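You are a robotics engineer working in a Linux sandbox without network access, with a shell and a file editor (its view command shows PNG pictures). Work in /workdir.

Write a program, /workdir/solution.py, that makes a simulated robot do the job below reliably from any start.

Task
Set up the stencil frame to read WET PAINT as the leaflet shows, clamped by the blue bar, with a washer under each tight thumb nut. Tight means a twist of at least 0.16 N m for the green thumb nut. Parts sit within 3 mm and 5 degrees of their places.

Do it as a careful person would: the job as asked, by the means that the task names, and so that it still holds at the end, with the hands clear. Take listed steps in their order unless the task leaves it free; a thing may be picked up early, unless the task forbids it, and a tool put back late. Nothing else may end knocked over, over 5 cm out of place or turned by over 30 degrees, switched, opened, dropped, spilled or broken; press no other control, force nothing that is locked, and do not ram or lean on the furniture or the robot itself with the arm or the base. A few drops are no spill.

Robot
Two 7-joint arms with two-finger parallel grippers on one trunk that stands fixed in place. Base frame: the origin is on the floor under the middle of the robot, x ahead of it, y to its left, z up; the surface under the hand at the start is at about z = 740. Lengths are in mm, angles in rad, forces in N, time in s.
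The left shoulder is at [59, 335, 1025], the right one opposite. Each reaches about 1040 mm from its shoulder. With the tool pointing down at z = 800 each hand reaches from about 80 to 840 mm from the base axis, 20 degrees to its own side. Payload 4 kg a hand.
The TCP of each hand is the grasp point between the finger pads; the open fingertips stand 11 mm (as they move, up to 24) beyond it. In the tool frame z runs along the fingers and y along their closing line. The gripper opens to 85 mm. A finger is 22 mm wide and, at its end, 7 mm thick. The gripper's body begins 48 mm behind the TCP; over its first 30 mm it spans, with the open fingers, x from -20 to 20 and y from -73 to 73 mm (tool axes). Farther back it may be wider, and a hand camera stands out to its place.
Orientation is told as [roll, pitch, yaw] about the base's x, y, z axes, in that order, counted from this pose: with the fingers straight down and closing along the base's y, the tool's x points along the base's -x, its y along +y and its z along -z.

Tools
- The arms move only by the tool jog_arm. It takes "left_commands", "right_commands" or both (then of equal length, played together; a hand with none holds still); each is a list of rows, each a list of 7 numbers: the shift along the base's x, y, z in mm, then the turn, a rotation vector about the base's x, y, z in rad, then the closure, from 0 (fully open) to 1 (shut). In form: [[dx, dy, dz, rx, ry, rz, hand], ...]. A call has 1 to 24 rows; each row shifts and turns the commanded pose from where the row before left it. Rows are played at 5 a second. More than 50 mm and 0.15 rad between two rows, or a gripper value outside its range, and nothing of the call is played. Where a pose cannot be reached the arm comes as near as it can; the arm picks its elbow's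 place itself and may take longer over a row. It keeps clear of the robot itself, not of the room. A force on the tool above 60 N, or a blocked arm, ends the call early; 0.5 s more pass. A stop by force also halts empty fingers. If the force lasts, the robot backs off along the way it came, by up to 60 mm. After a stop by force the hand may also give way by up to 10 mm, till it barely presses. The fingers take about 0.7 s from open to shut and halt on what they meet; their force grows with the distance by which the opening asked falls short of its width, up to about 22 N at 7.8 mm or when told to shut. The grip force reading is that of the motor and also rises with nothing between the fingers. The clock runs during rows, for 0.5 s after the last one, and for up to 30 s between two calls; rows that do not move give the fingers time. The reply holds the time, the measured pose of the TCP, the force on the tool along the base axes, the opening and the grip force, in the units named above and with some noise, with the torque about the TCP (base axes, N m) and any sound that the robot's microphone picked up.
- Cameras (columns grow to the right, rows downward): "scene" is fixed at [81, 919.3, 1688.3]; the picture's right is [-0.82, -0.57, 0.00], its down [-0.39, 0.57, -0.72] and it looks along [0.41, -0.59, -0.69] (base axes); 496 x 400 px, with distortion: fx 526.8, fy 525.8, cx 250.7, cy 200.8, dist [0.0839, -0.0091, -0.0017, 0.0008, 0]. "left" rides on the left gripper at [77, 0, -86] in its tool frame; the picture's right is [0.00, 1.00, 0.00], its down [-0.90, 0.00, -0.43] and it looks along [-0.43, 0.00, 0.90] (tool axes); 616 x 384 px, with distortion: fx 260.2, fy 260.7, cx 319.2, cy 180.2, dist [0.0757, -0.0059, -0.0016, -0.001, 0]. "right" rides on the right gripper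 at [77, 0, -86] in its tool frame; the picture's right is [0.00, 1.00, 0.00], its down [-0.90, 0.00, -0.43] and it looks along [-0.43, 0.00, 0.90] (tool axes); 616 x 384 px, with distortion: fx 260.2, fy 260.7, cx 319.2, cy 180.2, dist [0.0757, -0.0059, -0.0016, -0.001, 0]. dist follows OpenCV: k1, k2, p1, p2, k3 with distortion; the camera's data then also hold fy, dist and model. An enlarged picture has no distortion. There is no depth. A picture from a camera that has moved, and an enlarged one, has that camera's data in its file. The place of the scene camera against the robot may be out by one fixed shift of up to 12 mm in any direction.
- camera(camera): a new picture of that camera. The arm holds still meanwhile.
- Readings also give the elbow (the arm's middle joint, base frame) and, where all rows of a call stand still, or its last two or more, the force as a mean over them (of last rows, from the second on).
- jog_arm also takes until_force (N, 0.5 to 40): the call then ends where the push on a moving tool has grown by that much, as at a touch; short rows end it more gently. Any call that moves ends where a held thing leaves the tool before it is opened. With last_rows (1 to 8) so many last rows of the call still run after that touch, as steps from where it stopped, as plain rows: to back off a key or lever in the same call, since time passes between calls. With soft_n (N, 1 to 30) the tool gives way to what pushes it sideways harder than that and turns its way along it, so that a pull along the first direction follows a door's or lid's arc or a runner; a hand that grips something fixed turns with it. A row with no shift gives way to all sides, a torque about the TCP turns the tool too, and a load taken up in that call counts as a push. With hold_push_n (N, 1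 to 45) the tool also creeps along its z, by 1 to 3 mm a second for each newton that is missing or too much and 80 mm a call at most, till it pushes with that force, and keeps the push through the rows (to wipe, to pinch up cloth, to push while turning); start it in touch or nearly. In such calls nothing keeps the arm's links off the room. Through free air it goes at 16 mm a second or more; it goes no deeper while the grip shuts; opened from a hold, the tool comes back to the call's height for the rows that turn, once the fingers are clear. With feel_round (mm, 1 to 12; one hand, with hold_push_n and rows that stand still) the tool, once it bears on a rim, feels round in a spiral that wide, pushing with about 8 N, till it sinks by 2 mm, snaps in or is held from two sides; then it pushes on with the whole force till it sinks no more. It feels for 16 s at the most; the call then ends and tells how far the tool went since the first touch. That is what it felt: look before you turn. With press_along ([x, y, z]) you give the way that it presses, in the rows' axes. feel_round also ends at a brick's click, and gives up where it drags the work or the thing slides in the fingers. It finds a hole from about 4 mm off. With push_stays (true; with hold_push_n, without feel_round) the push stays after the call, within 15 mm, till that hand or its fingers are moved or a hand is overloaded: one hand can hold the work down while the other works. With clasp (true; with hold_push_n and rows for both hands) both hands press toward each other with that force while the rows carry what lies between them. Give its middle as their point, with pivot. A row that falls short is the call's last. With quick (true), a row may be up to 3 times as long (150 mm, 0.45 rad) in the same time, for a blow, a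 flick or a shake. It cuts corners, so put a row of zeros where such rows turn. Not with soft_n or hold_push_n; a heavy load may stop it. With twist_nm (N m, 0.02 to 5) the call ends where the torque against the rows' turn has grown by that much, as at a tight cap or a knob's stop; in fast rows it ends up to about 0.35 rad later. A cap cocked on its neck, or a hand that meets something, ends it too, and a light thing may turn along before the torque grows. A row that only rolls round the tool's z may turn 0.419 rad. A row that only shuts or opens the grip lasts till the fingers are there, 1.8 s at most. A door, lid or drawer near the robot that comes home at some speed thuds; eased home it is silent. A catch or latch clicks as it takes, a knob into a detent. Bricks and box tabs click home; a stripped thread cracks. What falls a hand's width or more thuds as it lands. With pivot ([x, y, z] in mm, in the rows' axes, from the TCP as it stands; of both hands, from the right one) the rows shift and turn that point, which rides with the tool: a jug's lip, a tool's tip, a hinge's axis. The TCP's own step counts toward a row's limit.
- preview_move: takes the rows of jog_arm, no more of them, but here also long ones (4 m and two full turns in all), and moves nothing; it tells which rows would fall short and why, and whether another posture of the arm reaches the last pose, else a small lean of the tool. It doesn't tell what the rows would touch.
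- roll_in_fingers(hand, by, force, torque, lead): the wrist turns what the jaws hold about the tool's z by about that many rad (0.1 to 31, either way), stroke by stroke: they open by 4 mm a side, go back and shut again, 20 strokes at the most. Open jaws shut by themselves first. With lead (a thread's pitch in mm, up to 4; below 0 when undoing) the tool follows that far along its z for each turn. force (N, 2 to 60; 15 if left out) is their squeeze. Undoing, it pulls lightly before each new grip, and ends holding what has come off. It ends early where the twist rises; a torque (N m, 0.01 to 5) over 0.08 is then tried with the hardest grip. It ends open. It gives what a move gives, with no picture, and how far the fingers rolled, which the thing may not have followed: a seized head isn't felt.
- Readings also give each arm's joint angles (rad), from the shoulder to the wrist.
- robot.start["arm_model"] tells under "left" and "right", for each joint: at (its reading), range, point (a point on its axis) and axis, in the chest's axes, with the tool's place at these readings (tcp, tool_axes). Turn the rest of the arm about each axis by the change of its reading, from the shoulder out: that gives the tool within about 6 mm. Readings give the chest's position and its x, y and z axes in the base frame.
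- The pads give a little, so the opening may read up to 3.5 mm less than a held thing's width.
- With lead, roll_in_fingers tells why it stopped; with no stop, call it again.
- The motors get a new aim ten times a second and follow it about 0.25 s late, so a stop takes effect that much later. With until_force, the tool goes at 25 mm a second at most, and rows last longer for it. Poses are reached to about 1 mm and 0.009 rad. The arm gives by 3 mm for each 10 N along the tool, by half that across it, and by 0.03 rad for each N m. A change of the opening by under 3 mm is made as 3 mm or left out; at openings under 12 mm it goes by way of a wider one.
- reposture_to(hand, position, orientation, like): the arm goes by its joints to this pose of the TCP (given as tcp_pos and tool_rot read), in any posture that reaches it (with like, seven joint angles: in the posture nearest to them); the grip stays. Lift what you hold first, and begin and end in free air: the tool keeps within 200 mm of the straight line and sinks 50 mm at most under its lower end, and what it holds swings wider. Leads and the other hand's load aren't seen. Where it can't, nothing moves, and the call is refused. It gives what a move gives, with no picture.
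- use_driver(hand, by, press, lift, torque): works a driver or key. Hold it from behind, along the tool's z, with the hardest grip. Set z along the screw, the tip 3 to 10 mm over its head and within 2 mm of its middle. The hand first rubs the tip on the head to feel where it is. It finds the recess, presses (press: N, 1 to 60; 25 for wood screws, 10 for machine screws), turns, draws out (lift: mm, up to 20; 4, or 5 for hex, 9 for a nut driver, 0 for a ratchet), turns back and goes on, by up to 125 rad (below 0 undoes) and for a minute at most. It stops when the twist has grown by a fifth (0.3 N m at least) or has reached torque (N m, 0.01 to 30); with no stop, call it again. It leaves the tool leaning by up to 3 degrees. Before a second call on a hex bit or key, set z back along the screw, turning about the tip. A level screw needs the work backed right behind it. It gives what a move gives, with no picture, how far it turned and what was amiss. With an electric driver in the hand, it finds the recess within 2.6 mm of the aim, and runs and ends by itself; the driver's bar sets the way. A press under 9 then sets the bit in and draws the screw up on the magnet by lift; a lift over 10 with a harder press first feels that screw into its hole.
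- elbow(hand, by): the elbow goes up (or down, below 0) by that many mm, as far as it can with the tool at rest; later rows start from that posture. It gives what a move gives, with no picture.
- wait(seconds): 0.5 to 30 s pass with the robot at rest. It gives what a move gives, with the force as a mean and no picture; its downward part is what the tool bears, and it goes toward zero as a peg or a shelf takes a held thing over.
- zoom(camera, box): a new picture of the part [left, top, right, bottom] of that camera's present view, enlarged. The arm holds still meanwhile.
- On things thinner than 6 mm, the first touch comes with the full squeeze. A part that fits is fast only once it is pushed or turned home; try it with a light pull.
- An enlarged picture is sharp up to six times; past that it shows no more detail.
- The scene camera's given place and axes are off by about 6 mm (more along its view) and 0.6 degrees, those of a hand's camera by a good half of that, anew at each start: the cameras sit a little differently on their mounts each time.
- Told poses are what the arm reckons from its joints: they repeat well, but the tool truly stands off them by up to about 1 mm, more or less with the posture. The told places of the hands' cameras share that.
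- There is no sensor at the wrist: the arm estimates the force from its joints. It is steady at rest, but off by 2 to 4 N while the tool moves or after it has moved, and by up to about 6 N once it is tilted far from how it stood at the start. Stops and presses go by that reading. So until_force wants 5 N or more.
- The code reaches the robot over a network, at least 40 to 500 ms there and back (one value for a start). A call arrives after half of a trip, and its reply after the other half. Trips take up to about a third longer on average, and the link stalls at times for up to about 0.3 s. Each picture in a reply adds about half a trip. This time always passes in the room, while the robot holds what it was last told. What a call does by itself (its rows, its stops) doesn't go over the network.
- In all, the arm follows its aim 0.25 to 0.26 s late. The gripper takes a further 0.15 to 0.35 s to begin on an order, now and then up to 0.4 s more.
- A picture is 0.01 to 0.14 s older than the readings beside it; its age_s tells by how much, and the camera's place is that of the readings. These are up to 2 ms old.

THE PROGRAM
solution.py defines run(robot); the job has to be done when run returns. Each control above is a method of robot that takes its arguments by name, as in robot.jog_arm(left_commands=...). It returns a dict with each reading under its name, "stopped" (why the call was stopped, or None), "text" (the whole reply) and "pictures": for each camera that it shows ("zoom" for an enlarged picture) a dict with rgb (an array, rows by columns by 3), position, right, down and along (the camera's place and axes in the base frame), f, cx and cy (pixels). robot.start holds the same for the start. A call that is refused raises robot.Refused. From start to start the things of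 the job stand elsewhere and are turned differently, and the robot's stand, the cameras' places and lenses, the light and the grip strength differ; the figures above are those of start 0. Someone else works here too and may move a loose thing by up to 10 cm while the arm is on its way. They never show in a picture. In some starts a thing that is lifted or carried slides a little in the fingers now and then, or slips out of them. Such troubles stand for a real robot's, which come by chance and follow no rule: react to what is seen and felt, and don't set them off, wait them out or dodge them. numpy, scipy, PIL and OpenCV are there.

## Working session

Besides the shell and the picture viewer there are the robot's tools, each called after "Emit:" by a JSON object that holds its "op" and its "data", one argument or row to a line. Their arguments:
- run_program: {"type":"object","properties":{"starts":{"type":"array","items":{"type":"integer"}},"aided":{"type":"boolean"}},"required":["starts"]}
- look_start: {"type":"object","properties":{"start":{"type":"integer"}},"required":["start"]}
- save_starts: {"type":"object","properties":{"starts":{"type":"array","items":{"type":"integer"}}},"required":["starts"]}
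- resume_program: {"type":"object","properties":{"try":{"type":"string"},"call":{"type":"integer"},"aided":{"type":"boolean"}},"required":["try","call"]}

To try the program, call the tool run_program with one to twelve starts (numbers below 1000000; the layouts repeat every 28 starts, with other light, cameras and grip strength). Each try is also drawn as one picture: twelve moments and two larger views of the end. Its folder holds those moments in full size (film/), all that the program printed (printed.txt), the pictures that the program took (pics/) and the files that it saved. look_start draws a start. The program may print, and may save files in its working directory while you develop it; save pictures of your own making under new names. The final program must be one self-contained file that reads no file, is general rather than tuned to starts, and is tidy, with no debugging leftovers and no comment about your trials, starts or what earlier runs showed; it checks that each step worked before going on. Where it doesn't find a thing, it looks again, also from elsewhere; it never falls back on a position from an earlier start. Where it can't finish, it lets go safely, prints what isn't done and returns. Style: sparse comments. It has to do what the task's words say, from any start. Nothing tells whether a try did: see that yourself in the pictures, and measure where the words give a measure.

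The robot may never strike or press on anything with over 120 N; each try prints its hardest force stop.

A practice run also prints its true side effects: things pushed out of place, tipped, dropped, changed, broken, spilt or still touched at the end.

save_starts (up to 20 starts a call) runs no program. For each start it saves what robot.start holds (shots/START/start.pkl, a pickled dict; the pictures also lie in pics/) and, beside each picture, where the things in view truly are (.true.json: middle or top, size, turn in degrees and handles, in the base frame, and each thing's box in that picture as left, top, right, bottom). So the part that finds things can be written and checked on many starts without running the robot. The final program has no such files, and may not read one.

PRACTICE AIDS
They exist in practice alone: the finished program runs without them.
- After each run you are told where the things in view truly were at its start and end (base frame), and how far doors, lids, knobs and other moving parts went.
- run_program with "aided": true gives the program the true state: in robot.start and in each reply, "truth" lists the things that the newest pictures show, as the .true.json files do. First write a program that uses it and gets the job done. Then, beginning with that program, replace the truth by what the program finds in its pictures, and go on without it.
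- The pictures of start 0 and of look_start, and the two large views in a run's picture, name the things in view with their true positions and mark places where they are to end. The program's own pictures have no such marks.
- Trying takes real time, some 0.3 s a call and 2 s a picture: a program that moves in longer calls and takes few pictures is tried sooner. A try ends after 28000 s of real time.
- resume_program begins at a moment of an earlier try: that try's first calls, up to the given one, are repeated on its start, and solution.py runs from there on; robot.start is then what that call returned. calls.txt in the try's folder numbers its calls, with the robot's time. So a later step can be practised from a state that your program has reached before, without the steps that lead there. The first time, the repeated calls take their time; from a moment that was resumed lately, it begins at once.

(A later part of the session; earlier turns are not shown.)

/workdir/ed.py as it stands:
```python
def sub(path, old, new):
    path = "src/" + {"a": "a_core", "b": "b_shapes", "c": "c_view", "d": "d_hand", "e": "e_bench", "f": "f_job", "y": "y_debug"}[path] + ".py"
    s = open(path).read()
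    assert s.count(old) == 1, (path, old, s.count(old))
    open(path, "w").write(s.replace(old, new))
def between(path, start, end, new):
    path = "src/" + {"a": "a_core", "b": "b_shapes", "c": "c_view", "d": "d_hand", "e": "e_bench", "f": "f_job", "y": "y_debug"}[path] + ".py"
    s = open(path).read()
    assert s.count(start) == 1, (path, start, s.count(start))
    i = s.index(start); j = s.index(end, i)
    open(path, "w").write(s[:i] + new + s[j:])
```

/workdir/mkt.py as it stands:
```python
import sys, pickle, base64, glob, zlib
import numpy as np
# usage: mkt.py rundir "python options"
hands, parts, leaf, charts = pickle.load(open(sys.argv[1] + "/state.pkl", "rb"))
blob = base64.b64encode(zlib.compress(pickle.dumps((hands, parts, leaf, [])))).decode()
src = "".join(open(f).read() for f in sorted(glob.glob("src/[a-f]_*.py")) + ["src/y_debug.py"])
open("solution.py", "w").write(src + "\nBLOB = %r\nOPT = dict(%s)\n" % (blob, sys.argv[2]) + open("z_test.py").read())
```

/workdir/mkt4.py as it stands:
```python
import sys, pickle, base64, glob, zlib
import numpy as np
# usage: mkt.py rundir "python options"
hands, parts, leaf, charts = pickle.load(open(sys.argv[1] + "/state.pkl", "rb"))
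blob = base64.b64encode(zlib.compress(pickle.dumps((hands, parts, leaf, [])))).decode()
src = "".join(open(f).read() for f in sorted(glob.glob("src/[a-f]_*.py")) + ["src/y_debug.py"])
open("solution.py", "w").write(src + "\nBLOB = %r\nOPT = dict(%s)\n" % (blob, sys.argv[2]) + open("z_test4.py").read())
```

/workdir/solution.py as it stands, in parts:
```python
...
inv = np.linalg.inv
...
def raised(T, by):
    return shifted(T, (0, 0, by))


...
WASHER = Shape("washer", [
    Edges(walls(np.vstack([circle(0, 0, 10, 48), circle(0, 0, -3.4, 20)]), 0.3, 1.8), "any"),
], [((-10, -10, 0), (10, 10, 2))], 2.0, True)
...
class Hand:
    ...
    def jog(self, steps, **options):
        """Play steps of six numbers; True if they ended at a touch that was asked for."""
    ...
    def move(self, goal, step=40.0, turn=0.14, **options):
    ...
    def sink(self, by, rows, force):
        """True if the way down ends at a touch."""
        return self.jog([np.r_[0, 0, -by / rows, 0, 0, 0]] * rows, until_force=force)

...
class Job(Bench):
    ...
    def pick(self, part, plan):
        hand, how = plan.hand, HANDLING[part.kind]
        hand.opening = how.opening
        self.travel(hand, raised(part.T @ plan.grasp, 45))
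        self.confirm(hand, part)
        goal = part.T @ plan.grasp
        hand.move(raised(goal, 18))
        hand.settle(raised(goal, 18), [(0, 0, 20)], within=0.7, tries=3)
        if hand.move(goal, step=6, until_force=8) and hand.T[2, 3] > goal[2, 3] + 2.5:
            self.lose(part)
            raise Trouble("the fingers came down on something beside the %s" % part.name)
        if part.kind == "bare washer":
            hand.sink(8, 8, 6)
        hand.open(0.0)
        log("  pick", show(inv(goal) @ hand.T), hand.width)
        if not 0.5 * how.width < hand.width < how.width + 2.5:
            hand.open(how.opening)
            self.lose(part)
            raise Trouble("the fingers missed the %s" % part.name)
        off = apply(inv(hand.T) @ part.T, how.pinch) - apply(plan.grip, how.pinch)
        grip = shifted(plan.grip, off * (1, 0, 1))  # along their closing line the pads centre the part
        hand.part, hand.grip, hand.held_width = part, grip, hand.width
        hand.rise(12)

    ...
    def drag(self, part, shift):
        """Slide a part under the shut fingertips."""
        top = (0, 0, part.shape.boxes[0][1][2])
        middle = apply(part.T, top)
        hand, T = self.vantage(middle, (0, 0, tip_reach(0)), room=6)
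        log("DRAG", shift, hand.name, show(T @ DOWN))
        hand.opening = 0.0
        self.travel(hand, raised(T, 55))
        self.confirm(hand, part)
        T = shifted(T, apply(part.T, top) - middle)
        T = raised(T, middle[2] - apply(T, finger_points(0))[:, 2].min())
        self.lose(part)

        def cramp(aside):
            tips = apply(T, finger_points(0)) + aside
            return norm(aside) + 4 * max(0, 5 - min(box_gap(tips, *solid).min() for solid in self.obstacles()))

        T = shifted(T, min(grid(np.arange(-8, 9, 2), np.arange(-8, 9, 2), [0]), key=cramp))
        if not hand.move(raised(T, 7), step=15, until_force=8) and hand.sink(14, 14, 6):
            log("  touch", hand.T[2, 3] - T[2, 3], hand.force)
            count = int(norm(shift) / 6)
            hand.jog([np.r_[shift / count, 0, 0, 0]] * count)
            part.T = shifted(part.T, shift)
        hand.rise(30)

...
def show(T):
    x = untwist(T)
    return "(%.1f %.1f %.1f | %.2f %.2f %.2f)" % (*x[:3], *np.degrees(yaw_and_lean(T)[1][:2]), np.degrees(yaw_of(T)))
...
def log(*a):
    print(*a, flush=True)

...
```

```bash
cd /workdir && grep -v "steep\|examine l rest\|RECORD rest" runs/063_start59/log.txt | cut -c1-160
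```

```text
PLAN washer (649.4 464.8 755.9 | 0.08 0.04 89.83) (3, 'left', '(0.0 0.0 20.6 | 0.00 0.00 90.00)')
TROUBLE Trouble the washer isn't as it was
  #4 examine l washer q1.00 s1.00 (640.5 480.5 740.0 | -0.04 -0.05 0.00)
RECORD bare washer 'washer' (-320.3 28.9 6.0 | 0.00 0.00 89.98)
PLAN washer (642.0 479.9 746.0 | 0.00 0.00 0.00) None
DRAG [4.2862638e-15 7.0000000e+01 0.0000000e+00] left (642.0 479.9 772.0 | 0.00 0.00 157.21)
  #5 examine l washer q0.97 s1.00 (641.1 479.9 745.0 | -1.47 2.58 -0.00)
  touch 2.534170905349015 0.8246211251235321
  #7 examine l washer q1.00 s1.00 (641.6 481.0 740.2 | 0.01 0.02 -0.00)
RECORD bare washer 'washer' (-322.2 29.6 6.0 | 0.00 0.00 89.98)
PLAN washer (642.7 481.8 746.0 | 0.00 0.00 0.00) None
DRAG [4.2862638e-15 7.0000000e+01 0.0000000e+00] left (642.7 481.8 772.0 | 0.00 0.00 134.45)
  #8 examine l washer q0.76 s1.00 (640.1 484.6 739.9 | -0.17 -0.13 0.00)
  touch 2.0694553692470663 2.345207879911715
  #11 examine l washer q1.00 s1.00 (642.7 491.3 740.6 | -27.80 0.93 -0.00)
RECORD bare washer 'washer' (-331.7 29.6 0.6 | -0.94 -27.80 89.98)
PLAN washer (642.7 491.3 740.6 | -27.80 0.93 -0.00) (145, 'left', '(-0.0 -12.4 23.1 | 57.30 -0.00 -90.00)')
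  #12 confirm l washer q1.00 s1.00 (643.2 491.9 744.1 | -32.42 -0.61 0.40)
  pick (-1.1 0.4 2.7 | -0.03 -0.06 0.05) 18.7
TROUBLE DROPPED washer 17 0 (17, 0)
HELD washer width 0.0 of 18.7 at [648.9 481.2 764.9] before [648.8 481.4 764.8] None
TROUBLE Trouble the washer has left the fingers
  #14 examine l washer q0.96 s1.00 (647.3 480.6 740.0 | 0.04 0.00 -0.00)
RECORD bare washer 'washer' (-322.3 34.4 6.0 | 0.00 0.00 89.98)
PLAN washer (647.5 481.9 746.0 | 0.00 0.00 0.00) None
DRAG [12.94095226 48.29629131  0.        ] left (647.5 481.9 772.0 | 0.00 0.00 -111.06)
  #15 examine l washer q0.82 s1.00 (646.7 479.1 740.0 | 0.15 -0.03 -0.00)
  touch 2.1461966543499784 2.142428528562855
  #19 examine l washer q0.87 s1.00 (647.7 490.8 740.0 | -0.12 0.08 0.00)
RECORD bare washer 'washer' (-331.2 34.6 0.0 | -0.08 -0.12 89.98)
PLAN washer (647.7 490.8 740.0 | -0.12 0.08 0.00) (163, 'left', '(-0.0 -12.4 23.1 | 57.30 -0.00 -90.00)')
DRAG [4.2862638e-15 7.0000000e+01 0.0000000e+00] left (647.7 490.8 766.0 | 0.00 0.00 -144.63)
  #20 examine l washer q0.99 s1.00 (648.5 491.4 743.5 | -26.93 0.48 -0.00)
  touch 0.46895571515585743 1.8055470085267789
  #23 examine l washer q1.00 s1.00 (649.1 494.1 739.6 | 0.15 -0.09 0.00)
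RECORD bare washer 'washer' (-334.5 36.0 -0.4 | 0.09 0.15 89.98)
PLAN washer (649.1 494.1 739.6 | 0.15 -0.09 0.00) (159, 'left', '(-0.0 -12.4 23.1 | 57.30 -0.00 -90.00)')
DRAG [-18.11733316  67.61480784   0.        ] left (649.1 494.1 765.6 | 0.00 0.00 -178.74)
  #24 examine l washer q0.96 s1.00 (649.2 494.6 739.2 | -0.03 -0.19 0.00)
  touch 0.8134518776013238 0.812403840463596
  #29 examine l washer q1.00 s1.00 (648.9 495.7 739.5 | 0.07 -0.05 -0.00)
RECORD bare washer 'washer' (-336.1 35.8 -0.5 | 0.05 0.07 89.98)
PLAN washer (648.9 495.7 739.5 | 0.07 -0.05 -0.00) (147, 'left', '(-0.0 -12.4 23.1 | 57.30 -0.00 -90.00)')
DRAG [25.         43.30127019  0.        ] left (648.9 495.7 765.5 | 0.00 0.00 169.95)
  #30 examine l washer q0.99 s1.00 (649.2 495.7 739.4 | -0.06 -0.12 0.00)
  touch 1.006048739955304 1.8138357147217055
  #32 examine l washer q1.00 s1.00 (649.0 496.2 739.6 | 0.02 -0.10 0.00)
RECORD bare washer 'washer' (-336.6 35.9 -0.4 | 0.10 0.02 89.98)
PLAN washer (649.0 496.2 739.6 | 0.02 -0.10 0.00) (144, 'left', '(-0.0 -12.4 23.1 | 57.30 -0.00 -90.00)')
  #33 examine l washer q0.94 s1.00 (649.4 497.2 739.3 | -0.08 0.01 -0.00)
  pick (2.0 0.3 -0.7 | 0.00 0.19 0.06) 0.0
TROUBLE Trouble the fingers missed the washer
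  #37 examine l washer q0.97 s1.00 (650.8 492.9 739.6 | 0.05 0.05 -0.00)
RECORD bare washer 'washer' (-333.3 37.7 -0.4 | -0.05 0.05 89.98)
PLAN washer (650.8 492.9 739.6 | 0.05 0.05 -0.00) (164, 'left', '(-3.2 -11.9 23.1 | 55.34 -14.83 -105.00)')
DRAG [12.94095226 48.29629131  0.        ] left (650.8 492.9 765.6 | 0.00 0.00 -75.76)
  #38 examine l washer q0.84 s1.00 (650.5 493.5 739.5 | -0.03 -0.04 -0.00)
  touch 0.6207976575128669 2.4596747752497685
  #42 examine l washer q0.99 s1.00 (650.9 492.9 739.4 | 0.21 -0.04 0.00)
RECORD bare washer 'washer' (-333.4 37.8 -0.6 | 0.04 0.21 89.98)
PLAN washer (650.9 492.9 739.4 | 0.21 -0.04 0.00) (162, 'left', '(-3.2 -11.9 23.1 | 55.34 -14.83 -105.00)')
DRAG [12.94095226 48.29629131  0.        ] left (650.9 492.9 765.4 | 0.00 0.00 -110.14)
  #43 examine l washer q0.97 s1.00 (650.9 493.5 739.3 | 0.11 -0.08 -0.00)
  touch 1.049515953376499 1.4177446878757824
  #47 examine l washer q1.00 s1.00 (651.3 494.2 739.6 | 0.15 -0.07 0.00)
RECORD bare washer 'washer' (-334.6 38.2 -0.4 | 0.07 0.15 89.98)
PLAN washer (651.3 494.2 739.6 | 0.15 -0.07 0.00) (164, 'left', '(-3.2 -11.9 23.1 | 55.34 -14.83 -105.00)')
DRAG [43.30127019 25.          0.        ] left (651.2 494.2 765.6 | 0.00 0.00 -144.41)
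  #48 examine l washer q1.00 s1.00 (651.4 494.6 739.5 | 0.13 -0.15 0.00)
  touch 0.4507726142157935 2.9495762407505253
  #52 examine l washer q1.00 s1.00 (652.9 495.2 739.5 | 0.07 -0.16 0.00)
RECORD bare washer 'washer' (-335.6 39.8 -0.5 | 0.16 0.07 89.98)
PLAN washer (652.9 495.2 739.5 | 0.07 -0.16 0.00) (169, 'left', '(-0.0 -12.4 23.1 | 57.30 -0.00 -90.00)')
DRAG [12.94095226 48.29629131  0.        ] left (652.9 495.2 765.5 | 0.00 0.00 -167.28)
  #53 examine l washer q0.93 s1.00 (653.1 495.5 739.4 | -0.01 -0.03 0.00)
  touch 0.5426063063027868 1.3038404810405297
  #57 examine l washer q1.00 s1.00 (653.1 495.9 739.4 | 0.09 -0.11 -0.00)
RECORD bare washer 'washer' (-336.3 40.0 -0.6 | 0.11 0.09 89.98)
PLAN washer (653.1 495.9 739.4 | 0.09 -0.11 -0.00) (172, 'left', '(-0.0 -12.4 23.1 | 57.30 -0.00 -90.00)')
DRAG [3.061617e-15 5.000000e+01 0.000000e+00] left (653.1 495.9 765.4 | 0.00 0.00 169.86)
  #58 examine l washer q0.97 s1.00 (653.5 495.7 739.4 | -0.05 -0.11 0.00)
  touch 1.0820622494732106 0.99498743710662
  #62 examine l washer q1.00 s1.00 (653.4 496.2 739.6 | 0.04 -0.04 0.00)
RECORD bare washer 'washer' (-336.6 40.3 -0.4 | 0.04 0.04 89.98)
PLAN washer (653.4 496.2 739.6 | 0.04 -0.04 0.00) (173, 'left', '(-0.0 -12.4 23.1 | 57.30 -0.00 -90.00)')
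DRAG [25.         43.30127019  0.        ] left (653.4 496.2 765.6 | 0.00 0.00 158.42)
  #63 examine l washer q0.99 s1.00 (653.6 496.2 739.4 | -0.05 -0.02 -0.00)
  touch 0.34007331031432386 1.3490737563232043
  #65 examine l washer q1.00 s1.00 (654.2 496.1 739.6 | 0.00 -0.08 -0.00)
RECORD bare washer 'washer' (-336.5 41.1 -0.4 | 0.08 0.00 89.98)
PLAN washer (654.2 496.1 739.6 | 0.00 -0.08 -0.00) (184, 'left', '(-0.0 -12.4 23.1 | 57.30 -0.00 -90.00)')
DRAG [25.         43.30127019  0.        ] left (654.2 496.1 765.6 | 0.00 0.00 146.94)
  #66 examine l washer q1.00 s1.00 (654.0 496.3 739.3 | -0.18 -0.19 0.00)
  touch 0.5158679273029065 2.4289915602982237
  #68 examine l washer q1.00 s1.00 (654.3 496.2 739.6 | 0.01 -0.08 -0.00)
RECORD bare washer 'washer' (-336.6 41.2 -0.4 | 0.08 0.01 89.98)
PLAN washer (654.3 496.2 739.6 | 0.01 -0.08 -0.00) (186, 'left', '(-0.0 -12.4 23.1 | 57.30 -0.00 -90.00)')
DRAG [25.         43.30127019  0.        ] left (654.3 496.2 765.6 | 0.00 0.00 146.95)
  #69 examine l washer q1.00 s1.00 (654.3 496.2 739.3 | -0.16 -0.19 0.00)
  touch 0.6098551508514447 2.819574435974337
  #71 examine l washer q1.00 s1.00 (654.5 496.5 739.6 | 0.00 -0.07 0.00)
RECORD bare washer 'washer' (-336.9 41.4 -0.4 | 0.07 0.00 89.98)
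PLAN washer (654.5 496.5 739.6 | 0.00 -0.07 0.00) (186, 'left', '(-0.0 -12.4 23.1 | 57.30 -0.00 -90.00)')
DRAG [35.35533906 35.35533906  0.        ] left (654.5 496.5 765.6 | 0.00 0.00 146.96)
  #72 examine l washer q1.00 s1.00 (654.6 496.6 739.3 | -0.17 -0.17 -0.00)
  touch 0.44587938420318096 1.1357816691600546
  #74 examine l washer q1.00 s1.00 (655.1 496.6 739.6 | -0.01 -0.12 0.00)
RECORD bare washer 'washer' (-337.0 42.0 -0.4 | 0.12 -0.01 89.98)
PLAN washer (655.1 496.6 739.6 | -0.01 -0.12 0.00) (194, 'left', '(-0.0 -12.4 23.1 | 57.30 -0.00 -90.00)')
DRAG [35.35533906 35.35533906  0.        ] left (655.1 496.6 765.6 | 0.00 0.00 146.96)
  #75 examine l washer q1.00 s1.00 (655.0 496.5 739.4 | -0.18 -0.16 0.00)
  touch 0.40682827631462715 1.8384776310850237
  #77 examine l washer q1.00 s1.00 (655.7 497.7 739.5 | 0.00 -0.12 0.00)
RECORD bare washer 'washer' (-338.1 42.6 -0.5 | 0.12 0.00 89.98)
PLAN washer (655.7 497.7 739.5 | 0.00 -0.12 0.00) (152, 'left', '(-3.2 -11.9 23.1 | 55.34 -14.83 -105.00)')
DRAG [25.         43.30127019  0.        ] left (655.7 497.7 765.5 | 0.00 0.00 147.05)
  #78 examine l washer q1.00 s1.00 (655.7 497.6 739.3 | -0.16 -0.20 -0.00)
  touch 0.8555964637065472 2.16794833886788
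  #80 examine l washer q1.00 s1.00 (656.5 497.7 739.6 | 0.01 -0.07 -0.00)
RECORD bare washer 'washer' (-338.1 43.4 -0.4 | 0.07 0.01 89.98)
PLAN washer (656.5 497.7 739.6 | 0.01 -0.07 -0.00) (167, 'left', '(-3.2 -11.9 23.1 | 55.34 -14.83 -105.00)')
DRAG [25.         43.30127019  0.        ] left (656.5 497.7 765.6 | 0.00 0.00 147.03)
  #81 examine l washer q1.00 s1.00 (656.2 497.7 739.3 | -0.17 -0.19 0.00)
  touch 0.8218013857585902 2.142428528562855
  #83 examine l washer q1.00 s1.00 (657.0 498.5 739.6 | 0.01 -0.07 0.00)
RECORD bare washer 'washer' (-338.9 43.9 -0.4 | 0.07 0.01 89.98)
PLAN washer (657.0 498.5 739.6 | 0.01 -0.07 0.00) (147, 'left', '(-3.2 -11.9 23.1 | 55.34 -14.83 -105.00)')
DRAG [3.061617e-15 5.000000e+01 0.000000e+00] left (657.0 498.5 765.6 | 0.00 0.00 147.09)
  #84 examine l washer q1.00 s1.00 (656.9 498.3 739.4 | -0.17 -0.20 0.00)
  touch 0.44580023452692785 1.3304134695650072
  #86 examine l washer q1.00 s1.00 (657.5 498.7 739.6 | 0.00 -0.02 0.00)
RECORD bare washer 'washer' (-339.1 44.4 -0.4 | 0.02 0.00 89.98)
PLAN washer (657.5 498.7 739.6 | 0.00 -0.02 0.00) (145, 'left', '(-3.2 -11.9 23.1 | 55.34 -14.83 -105.00)')
DRAG [43.30127019 25.          0.        ] left (657.5 498.7 765.6 | 0.00 0.00 147.09)
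  #87 examine l washer q1.00 s1.00 (657.5 498.9 739.4 | -0.16 -0.17 -0.00)
  touch 0.8734413255652953 2.293468988235943
  #89 examine l washer q1.00 s1.00 (658.8 499.4 739.5 | -0.01 -0.13 0.00)
RECORD bare washer 'washer' (-339.8 45.7 -0.5 | 0.13 -0.01 89.98)
PLAN washer (658.8 499.4 739.5 | -0.01 -0.13 0.00) (143, 'left', '(-3.2 -11.9 23.1 | 55.34 -14.83 -105.00)')
DRAG [35.35533906 35.35533906  0.        ] left (658.8 499.4 765.5 | 0.00 0.00 147.12)
  #90 examine l washer q1.00 s1.00 (658.8 499.3 739.3 | -0.14 -0.17 0.00)
  touch 0.26903889133768644 2.046948949045872
  #92 examine l washer q1.00 s1.00 (660.5 500.4 739.5 | 0.01 -0.11 0.00)
RECORD bare washer 'washer' (-340.8 47.4 -0.5 | 0.11 0.01 89.98)
PLAN washer (660.5 500.4 739.5 | 0.01 -0.11 0.00) (134, 'left', '(-3.2 -11.9 23.1 | 55.34 -14.83 -105.00)')
  #93 examine l washer q0.96 s1.00 (661.1 501.4 739.7 | -0.05 0.01 0.00)
  pick (0.0 0.5 0.1 | 0.24 0.28 -0.27) 18.7
TROUBLE DROPPED washer -16 8 (-16, 8)
HELD washer width 0.0 of 18.7 at [641.7 449.8 764.3] before [641.8 449.8 764.3] None
TROUBLE Trouble the washer has left the fingers
  #95 examine l washer q0.93 s1.00 (642.0 444.8 740.0 | 0.04 0.03 -0.00)
RECORD bare washer 'washer' (-286.5 28.5 6.0 | 0.00 0.00 89.98)
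PLAN washer (641.6 446.1 746.0 | 0.00 0.00 0.00) None
DRAG [  7.76457135 -28.97777479   0.        ] left (641.6 446.1 772.0 | 0.00 0.00 -79.91)
  #96 examine l washer q0.90 s1.00 (641.4 445.9 745.5 | 5.04 -3.26 -0.00)
  touch 2.4614093776770005 2.8460498941515415
  #98 examine l washer q0.94 s1.00 (642.6 433.3 739.5 | 0.00 -0.01 0.00)
RECORD bare washer 'washer' (-273.7 29.5 -0.5 | 0.01 0.00 89.98)
PLAN washer (642.6 433.3 739.5 | 0.00 -0.01 0.00) (146, 'left', '(-0.0 -12.4 23.1 | 57.30 -0.00 -90.00)')
  #99 examine l washer q0.97 s1.00 (642.9 434.9 739.4 | -0.07 0.00 0.00)
  pick (0.6 0.5 -3.1 | -0.22 -0.16 0.07) 0.0
TROUBLE Trouble the fingers missed the washer
  #101 examine l washer q1.00 s1.00 (627.1 431.8 739.7 | 0.04 0.03 -0.00)
RECORD bare washer 'washer' (-272.2 14.0 -0.3 | -0.03 0.04 89.98)
PLAN washer (627.1 431.8 739.7 | 0.04 0.03 -0.00) (135, 'left', '(-0.0 -12.4 23.1 | 57.30 -0.00 -90.00)')
  #102 examine l washer q0.96 s1.00 (627.0 433.6 739.3 | -0.07 0.00 -0.00)
  pick (1.7 1.2 -1.6 | -0.11 -0.10 0.07) 0.0
TROUBLE Trouble the fingers missed the washer
  #104 examine l washer q1.00 s1.00 (612.6 433.3 739.6 | 0.04 0.01 -0.00)
RECORD bare washer 'washer' (-273.7 -0.5 -0.4 | -0.01 0.04 89.98)
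PLAN washer (612.6 433.3 739.6 | 0.04 0.01 -0.00) (152, 'left', '(-3.2 -11.9 23.1 | 55.34 -14.83 -105.00)')
  #105 examine l washer q0.97 s1.00 (613.0 434.7 739.6 | -0.05 0.03 0.00)
  pick (0.4 0.5 -0.8 | 0.06 -0.34 0.10) 18.5
TROUBLE DROPPED washer 19 -12 (19, -12)
HELD washer width 0.0 of 18.5 at [662.9 481.8 766.5] before [662.9 481.8 766.5] None
TROUBLE Trouble the washer has left the fingers
  #109 examine l washer q1.00 s1.00 (661.7 494.2 739.7 | 0.01 0.03 0.00)
RECORD bare washer 'washer' (-334.6 48.6 -0.3 | -0.03 0.01 89.98)
PLAN washer (661.7 494.2 739.7 | 0.01 0.03 0.00) (188, 'left', '(-3.2 -11.9 23.1 | 55.34 -14.83 -105.00)')
DRAG [3.061617e-15 5.000000e+01 0.000000e+00] left (661.7 494.2 765.7 | 0.00 0.00 -64.45)
  #110 examine l washer q1.00 s1.00 (661.5 493.9 739.5 | 0.06 0.02 -0.00)
  touch 0.9929706448182287 2.670205984563738
  #113 examine l washer q0.99 s1.00 (661.8 493.5 739.4 | 0.20 0.00 -0.00)
RECORD bare washer 'washer' (-333.9 48.7 -0.6 | -0.00 0.20 89.98)
PLAN washer (661.8 493.5 739.4 | 0.20 0.00 -0.00) (155, 'left', '(-6.2 -10.7 23.1 | 49.62 -28.65 -120.00)')
DRAG [25.         43.30127019  0.        ] left (661.8 493.5 765.4 | 0.00 0.00 -98.89)
  #114 examine l washer q0.94 s1.00 (661.2 492.8 737.9 | -52.84 11.41 -0.00)
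  touch 0.7325680808812649 3.1016124838541645
  #118 examine l washer q1.00 s1.00 (661.9 494.7 739.5 | 0.18 -0.07 0.00)
RECORD bare washer 'washer' (-335.1 48.8 -0.5 | 0.07 0.18 89.98)
PLAN washer (661.9 494.7 739.5 | 0.18 -0.07 0.00) (154, 'left', '(-6.2 -10.7 23.1 | 49.62 -28.65 -120.00)')
DRAG [25.         43.30127019  0.        ] left (661.9 494.7 765.5 | 0.00 0.00 -121.70)
  #119 examine l washer q1.00 s1.00 (662.1 494.8 739.4 | 0.21 -0.10 0.00)
  touch 0.7892076470953953 2.3
  #125 examine l washer q1.00 s1.00 (662.3 495.5 739.6 | 0.16 -0.10 0.00)
RECORD bare washer 'washer' (-335.9 49.2 -0.4 | 0.10 0.16 89.98)
PLAN washer (662.3 495.5 739.6 | 0.16 -0.10 0.00) (158, 'left', '(-6.2 -10.7 23.1 | 49.62 -28.65 -120.00)')
DRAG [25.         43.30127019  0.        ] left (662.3 495.5 765.6 | 0.00 0.00 -144.55)
  #126 examine l washer q1.00 s1.00 (662.4 495.7 739.5 | 0.14 -0.16 0.00)
  touch 0.7460900577315215 2.7331300737432898
  #135 examine l washer q1.00 s1.00 (662.7 496.0 739.6 | 0.11 -0.12 0.00)
RECORD bare washer 'washer' (-336.4 49.6 -0.4 | 0.12 0.11 89.98)
PLAN washer (662.7 496.0 739.6 | 0.11 -0.12 0.00) (187, 'left', '(-3.2 -11.9 23.1 | 55.34 -14.83 -105.00)')
DRAG [12.94095226 48.29629131  0.        ] left (662.7 496.0 765.6 | 0.00 0.00 -155.99)
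  #136 examine l washer q1.00 s1.00 (662.9 496.0 739.3 | 0.08 -0.15 0.00)
  touch 0.6861863627871116 1.5394804318340651
  #140 examine l washer q1.00 s1.00 (662.9 496.4 739.5 | 0.11 -0.11 -0.00)
RECORD bare washer 'washer' (-336.8 49.8 -0.5 | 0.11 0.11 89.98)
PLAN washer (662.9 496.4 739.5 | 0.11 -0.11 -0.00) (183, 'left', '(-3.2 -11.9 23.1 | 55.34 -14.83 -105.00)')
DRAG [3.061617e-15 5.000000e+01 0.000000e+00] left (662.9 496.4 765.5 | 0.00 0.00 -167.41)
  #141 examine l washer q0.93 s1.00 (663.3 496.5 739.3 | 0.02 -0.04 -0.00)
  touch 0.6266084322492134 3.518522417151836
  #145 examine l washer q1.00 s1.00 (663.1 497.2 739.4 | 0.08 -0.06 -0.00)
RECORD bare washer 'washer' (-337.6 50.1 -0.6 | 0.06 0.08 89.98)
PLAN washer (663.1 497.2 739.4 | 0.08 -0.06 -0.00) (169, 'left', '(-3.2 -11.9 23.1 | 55.34 -14.83 -105.00)')
DRAG [12.94095226 48.29629131  0.        ] left (663.1 497.2 765.4 | 0.00 0.00 -178.80)
  #146 examine l washer q1.00 s1.00 (663.6 497.6 739.3 | -0.01 -0.14 -0.00)
  touch 0.7947925579455841 1.307669683062202
  #151 examine l washer q1.00 s1.00 (663.7 498.6 739.4 | 0.07 -0.10 -0.00)
RECORD bare washer 'washer' (-339.0 50.6 -0.6 | 0.10 0.07 89.98)
PLAN washer (663.7 498.6 739.4 | 0.07 -0.10 -0.00) (171, 'left', '(-0.0 -12.4 23.1 | 57.30 -0.00 -90.00)')
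DRAG [-12.94095226  48.29629131   0.        ] left (663.7 498.6 765.4 | 0.00 0.00 169.85)
  #152 examine l washer q0.97 s1.00 (663.9 498.6 739.4 | -0.05 -0.04 0.00)
  touch 0.6960300196810749 3.4885527085024814
  #158 examine l washer q1.00 s1.00 (663.4 499.1 739.5 | 0.03 -0.04 -0.00)
RECORD bare washer 'washer' (-339.5 50.3 -0.5 | 0.04 0.03 89.98)
PLAN washer (663.4 499.1 739.5 | 0.03 -0.04 -0.00) (168, 'left', '(-6.2 -10.7 23.1 | 49.62 -28.65 -120.00)')
DRAG [12.94095226 48.29629131  0.        ] left (663.4 499.1 765.5 | 0.00 0.00 169.90)
  #159 examine l washer q0.99 s1.00 (663.8 499.1 739.3 | -0.05 -0.07 0.00)
  touch 0.45861367785846596 3.27566787083184
  #163 examine l washer q1.00 s1.00 (663.7 499.2 739.4 | 0.06 -0.09 -0.00)
RECORD bare washer 'washer' (-339.6 50.6 -0.6 | 0.09 0.06 89.98)
PLAN washer (663.7 499.2 739.4 | 0.06 -0.09 -0.00) (161, 'left', '(-6.2 -10.7 23.1 | 49.62 -28.65 -120.00)')
DRAG [25.         43.30127019  0.        ] left (663.7 499.2 765.4 | 0.00 0.00 169.91)
  #164 examine l washer q0.99 s1.00 (664.1 499.1 739.3 | -0.06 -0.08 0.00)
  touch 0.6831579787510691 1.6309506430300091
  #166 examine l washer q1.00 s1.00 (664.3 499.5 739.4 | 0.06 -0.13 -0.00)
RECORD bare washer 'washer' (-339.9 51.2 -0.6 | 0.13 0.06 89.98)
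PLAN washer (664.3 499.5 739.4 | 0.06 -0.13 -0.00) (145, 'left', '(-0.0 -12.4 23.1 | 57.30 -0.00 -90.00)')
  #167 examine l washer q0.96 s1.00 (664.9 500.5 739.4 | -0.06 0.01 0.00)
  pick (0.3 -0.1 -0.1 | 0.02 0.06 -0.06) 18.5
TROUBLE DROPPED washer 24 0 (24, 0)
HELD washer width 0.0 of 18.5 at [649.2 489.6 765. ] before [649.3 489.6 764.9] None
TROUBLE Trouble the washer has left the fingers
Stopped the washer has left the fingers
```

```bash
cd /workdir && for f in runs/0[345]*/log.txt runs/0[345]*/printed.txt; do grep -h "^PLAN\|^DRAG\|  touch" $f 2>/dev/null | grep -B1 -A2 "^DRAG" | cut -c1-110 | sed "s#^#$(echo $f | cut -c6-16) #"; done | head -90
```

```text
033_start0/ PLAN P stencil (812.9 349.5 740.3 | -0.33 -0.61 72.00) None
033_start0/ DRAG [-63.63961031  63.63961031   0.        ] left (803.5 349.3 764.4 | 0.43 -22.91 87.02)
033_start0/ PLAN P stencil (812.8 348.5 739.3 | 0.10 -0.12 72.04) None
033_start0/ DRAG [-77.78174593  77.78174593   0.        ] left (803.5 348.4 763.4 | 0.40 -22.91 86.95)
033_start0/   touch -0.6934894778135003 1.3490737563232043
033_start0/ PLAN P stencil (737.6 424.2 739.2 | 0.11 -0.19 71.70) (7, 'left', '(-1.9 -37.0 29.8 | -0.00 -5.73 180.00)')
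033_start0/ --
033_start0/ PLAN bar (580.1 121.3 740.0 | 0.01 0.08 86.20) None
033_start0/ DRAG [ 67.61480784 -18.11733316   0.        ] left (580.1 121.3 776.0 | 0.00 0.00 166.77)
033_start0/ PLAN bar (579.5 120.9 740.0 | 0.01 0.09 86.28) None
033_start0/ DRAG [ 67.61480784 -18.11733316   0.        ] left (579.5 120.9 776.0 | 0.00 0.00 178.16)
033_start0/ PLAN bar (579.6 120.6 739.9 | 0.01 0.09 86.34) None
033_start0/ DRAG [70.  0.  0.] left (579.6 120.6 775.9 | 0.00 0.00 178.14)
033_start0/ PLAN bar (579.5 120.9 739.9 | 0.01 0.09 86.32) None
033_start0/ DRAG [70.  0.  0.] left (579.5 120.9 775.9 | 0.00 0.00 178.16)
033_start0/ PLAN bar (579.6 120.9 740.0 | 0.01 0.08 86.33) None
033_start0/ DRAG [ 67.61480784 -18.11733316   0.        ] left (579.6 120.9 776.0 | 0.00 0.00 178.17)
033_start0/ PLAN bar (579.8 121.0 740.0 | 0.01 0.09 86.34) None
033_start0/ DRAG [ 67.61480784 -18.11733316   0.        ] left (579.8 121.0 776.0 | 0.00 0.00 178.19)
033_start0/ PLAN bar (579.6 121.1 740.0 | 0.01 0.09 86.33) None
033_start0/ DRAG [ 86.93332437 -23.29371406   0.        ] left (579.6 121.1 776.0 | 0.00 0.00 178.19)
033_start0/ PLAN bar (579.6 120.8 739.9 | 0.01 0.10 86.33) None
033_start0/ DRAG [ 67.61480784 -18.11733316   0.        ] left (579.6 120.8 775.9 | 0.00 0.00 -170.38)
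033_start0/ PLAN bar (579.5 120.8 740.0 | 0.01 0.09 86.34) None
033_start0/ DRAG [67.61480784 18.11733316  0.        ] left (579.5 120.8 776.0 | 0.00 0.00 -170.38)
034_start0/ PLAN P stencil (813.1 349.7 740.3 | -0.36 -0.63 72.02) None
034_start0/ DRAG [-63.63961031  63.63961031   0.        ] left (803.8 349.5 764.4 | 0.44 -22.91 98.49)
034_start0/   touch -1.5836207845597983 1.972308292331602
034_start0/ PLAN P stencil (753.2 409.2 739.5 | -0.02 -0.09 71.95) (10, 'left', '(-3.7 -37.0 30.5 | -0.00 -11.46 180.00)')
034_start10 PLAN T stencil (805.2 -197.4 738.6 | -1.58 -1.21 129.82) None
034_start10 DRAG [-60.62177826 -35.           0.        ] right (800.4 -198.2 764.2 | 2.09 -11.27 -75.45)
034_start10   touch -0.38800701800835213 0.6557438524302001
034_start10 PLAN T stencil (749.1 -227.8 739.8 | -0.19 -0.35 130.59) (5, 'right', '(1.9 -37.0 29.8 | 0.00 5.73 180.00)')
044_start11 PLAN T stencil (768.6 -178.2 739.8 | -1.47 0.27 106.98) None
044_start11 DRAG [-60.62177826 -35.           0.        ] right (764.0 -179.2 765.4 | 2.46 -11.19 -119.37)
044_start11   touch -0.7528089110750216 1.7663521732655694
044_start11 PLAN T stencil (709.3 -213.0 738.8 | 0.15 -0.45 107.57) (-1, 'right', '(0.0 -37.0 28.8 | 0.00 0.00 180.00)')
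045_start15 PLAN P stencil (859.7 487.7 739.8 | 2.01 -0.81 54.99) (189, 'left', '(-8.9 -34.5 32.5 | -8.02 -28.65 -0.00)')
045_start15 DRAG [-86.93332437 -23.29371406   0.        ] left (850.5 485.8 764.0 | 4.29 -22.51 131.10)
045_start15   touch -0.010515111218523998 2.578759391645525
045_start15 PLAN P stencil (775.5 464.4 740.3 | 0.08 0.26 53.95) (10, 'left', '(-3.7 -37.0 30.5 | -0.00 -11.46 180.00)')
046_start39 PLAN T stencil (767.3 -175.9 739.6 | -1.37 0.36 106.98) None
046_start39 DRAG [-60.62177826 -35.           0.        ] right (762.7 -176.9 765.1 | 2.50 -11.18 -107.71)
046_start39   touch -1.1520321613204487 2.9832867780352594
046_start39 PLAN T stencil (717.7 -207.2 738.9 | 0.11 -0.23 107.36) (-1, 'right', '(0.0 -37.0 28.8 | 0.00 0.00 180.00)')
046_start43 PLAN P stencil (857.2 486.3 739.7 | 1.88 -0.89 54.61) (178, 'left', '(-8.9 -35.8 31.9 | -4.01 -28.65 0.00)')
046_start43 DRAG [-86.93332437 -23.29371406   0.        ] left (848.0 484.5 763.8 | 4.26 -22.52 119.57)
046_start43   touch -0.4445454366771173 3.006659275674582
046_start43 PLAN P stencil (772.6 462.9 740.0 | -0.01 0.17 53.79) (10, 'left', '(-3.7 -37.0 30.5 | -0.00 -11.46 180.00)')
046_start56 PLAN P stencil (813.6 348.3 740.4 | -0.42 -0.66 71.95) None
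046_start56 DRAG [-63.63961031  63.63961031   0.        ] left (804.2 348.2 764.5 | 0.42 -22.91 98.44)
046_start56   touch -1.79100083692083 4.339354790749426
046_start56 PLAN P stencil (753.8 408.8 739.9 | -0.02 -0.03 72.00) (10, 'left', '(-3.7 -37.0 30.5 | -0.00 -11.46 180.00)')
```

```bash
cd /workdir && python - <<'E'
from ed import *
sub("f", '''            hand.jog([np.r_[shift / count, 0, 0, 0]] * count)
''', '''            press = [np.r_[0, 0, -1, 0, 0, 0]] * 2 if part.shape is WASHER else []  # a touch ends with hardly any push
            hand.jog(press + [np.r_[shift / count, 0, 0, 0]] * count)
            log("  dragged", hand.T[2, 3] - T[2, 3], hand.force)
''')
sub("f", '''            hand.sink(8, 8, 6)
''', '''            hand.sink(8, 8, 6)
            log("  sunk", show(inv(goal) @ hand.T), hand.force)
            hand.move(raised(goal, -1))
            log("  pressed", show(inv(goal) @ hand.T), hand.force)
''')
E
python mkt4.py runs/060_start59 "done=10, upto=12, drops=[(17,0),(-16,8),(19,-12),(24,0),(-26,-5)], tries=24" && python -m py_compile solution.py
```

```text
(no output)
```

Emit:
{"op": "resume_program", "data": {
  "try": "runs/059_start59",
  "call": 393
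}}

```text
start 59: the program ran to its end; ended at 1102 s after 348 calls; force stops 0; side effects: none; picture: runs/064_start59/film.png
truly, at the start (base frame, mm): stencil frame middle [613.0, 160.0, 761.0], turned -90.0 degrees; letter stencil middle [739.0, 23.0, 748.0], turned -90.0 degrees; letter stencil middle [730.0, 292.0, 748.0], turned -84.0 degrees; letter stencil middle [598.0, -190.0, 748.0], turned 37.0 degrees; blank stencil middle [729.0, 163.0, 748.0], turned -106.0 degrees; letter stencil middle [685.0, 523.0, 748.0], turned -95.0 degrees; letter stencil middle [748.0, -66.0, 748.0], turned -93.0 degrees; letter stencil middle [741.0, 230.0, 748.0], turned -87.0 degrees; letter stencil middle [769.0, 387.0, 748.0], turned 51.0 degrees; letter stencil middle [719.0, 90.0, 748.0], turned -105.0 degrees; blue clamp bar middle [508.0, 174.0, 746.0], turned -98.0 degrees; steel washer middle [649.0, 465.0, 757.0], turned 90.0 degrees; steel washer middle [725.0, -132.0, 757.0], turned 99.0 degrees; green thumb nut middle [593.0, 465.0, 748.0], turned -179.0 degrees; green thumb nut middle [639.0, -114.0, 748.0], turned 4.0 degrees; orange end disc middle [570.0, -290.0, 745.0], turned 90.0 degrees
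truly, at the end (base frame, mm): stencil frame middle [613.0, 160.0, 761.0], turned -90.0 degrees; letter stencil middle [613.0, 308.0, 759.0], turned -90.0 degrees; letter stencil middle [613.0, 271.0, 759.0], turned -91.0 degrees; letter stencil middle [613.0, 12.0, 759.0], turned -91.0 degrees; blank stencil middle [612.0, 197.0, 759.0], turned -90.0 degrees; letter stencil middle [613.0, 160.0, 759.0], turned -91.0 degrees; letter stencil middle [613.0, 123.0, 759.0], turned -90.0 degrees; letter stencil middle [613.0, 86.0, 759.0], turned -90.0 degrees; letter stencil middle [613.0, 49.0, 759.0], turned -91.0 degrees; letter stencil middle [614.0, 234.0, 759.0], turned -90.0 degrees; blue clamp bar middle [631.0, 160.0, 759.0], turned 90.0 degrees; steel washer middle [631.0, 350.0, 766.0], turned -164.0 degrees; steel washer middle [631.0, -30.0, 766.0], turned 180.0 degrees; green thumb nut middle [593.0, 465.0, 748.0], turned -179.0 degrees; green thumb nut middle [639.0, -114.0, 748.0], turned 4.0 degrees; orange end disc middle [570.0, -290.0, 745.0], turned 90.0 degrees
TROUBLE Trouble the washer isn't as it was
TROUBLE DROPPED washer 17 0 (17, 0)
TROUBLE Trouble the washer has left the fingers
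TROUBLE Trouble the fingers missed the washer
TROUBLE Trouble the fingers missed the washer
TROUBLE DROPPED washer -16 8 (-16, 8)
TROUBLE Trouble the washer has left the fingers
TROUBLE DROPPED washer 19 -12 (19, -12)
TROUBLE Trouble the washer has left the fingers
TROUBLE DROPPED washer 24 0 (24, 0)
TROUBLE Trouble the washer has left the fingers
TROUBLE DROPPED washer -26 -5 (-26, -5)
TROUBLE Trouble the washer has left the fingers
TROUBLE Trouble the washer has turned too far in the fingers
```

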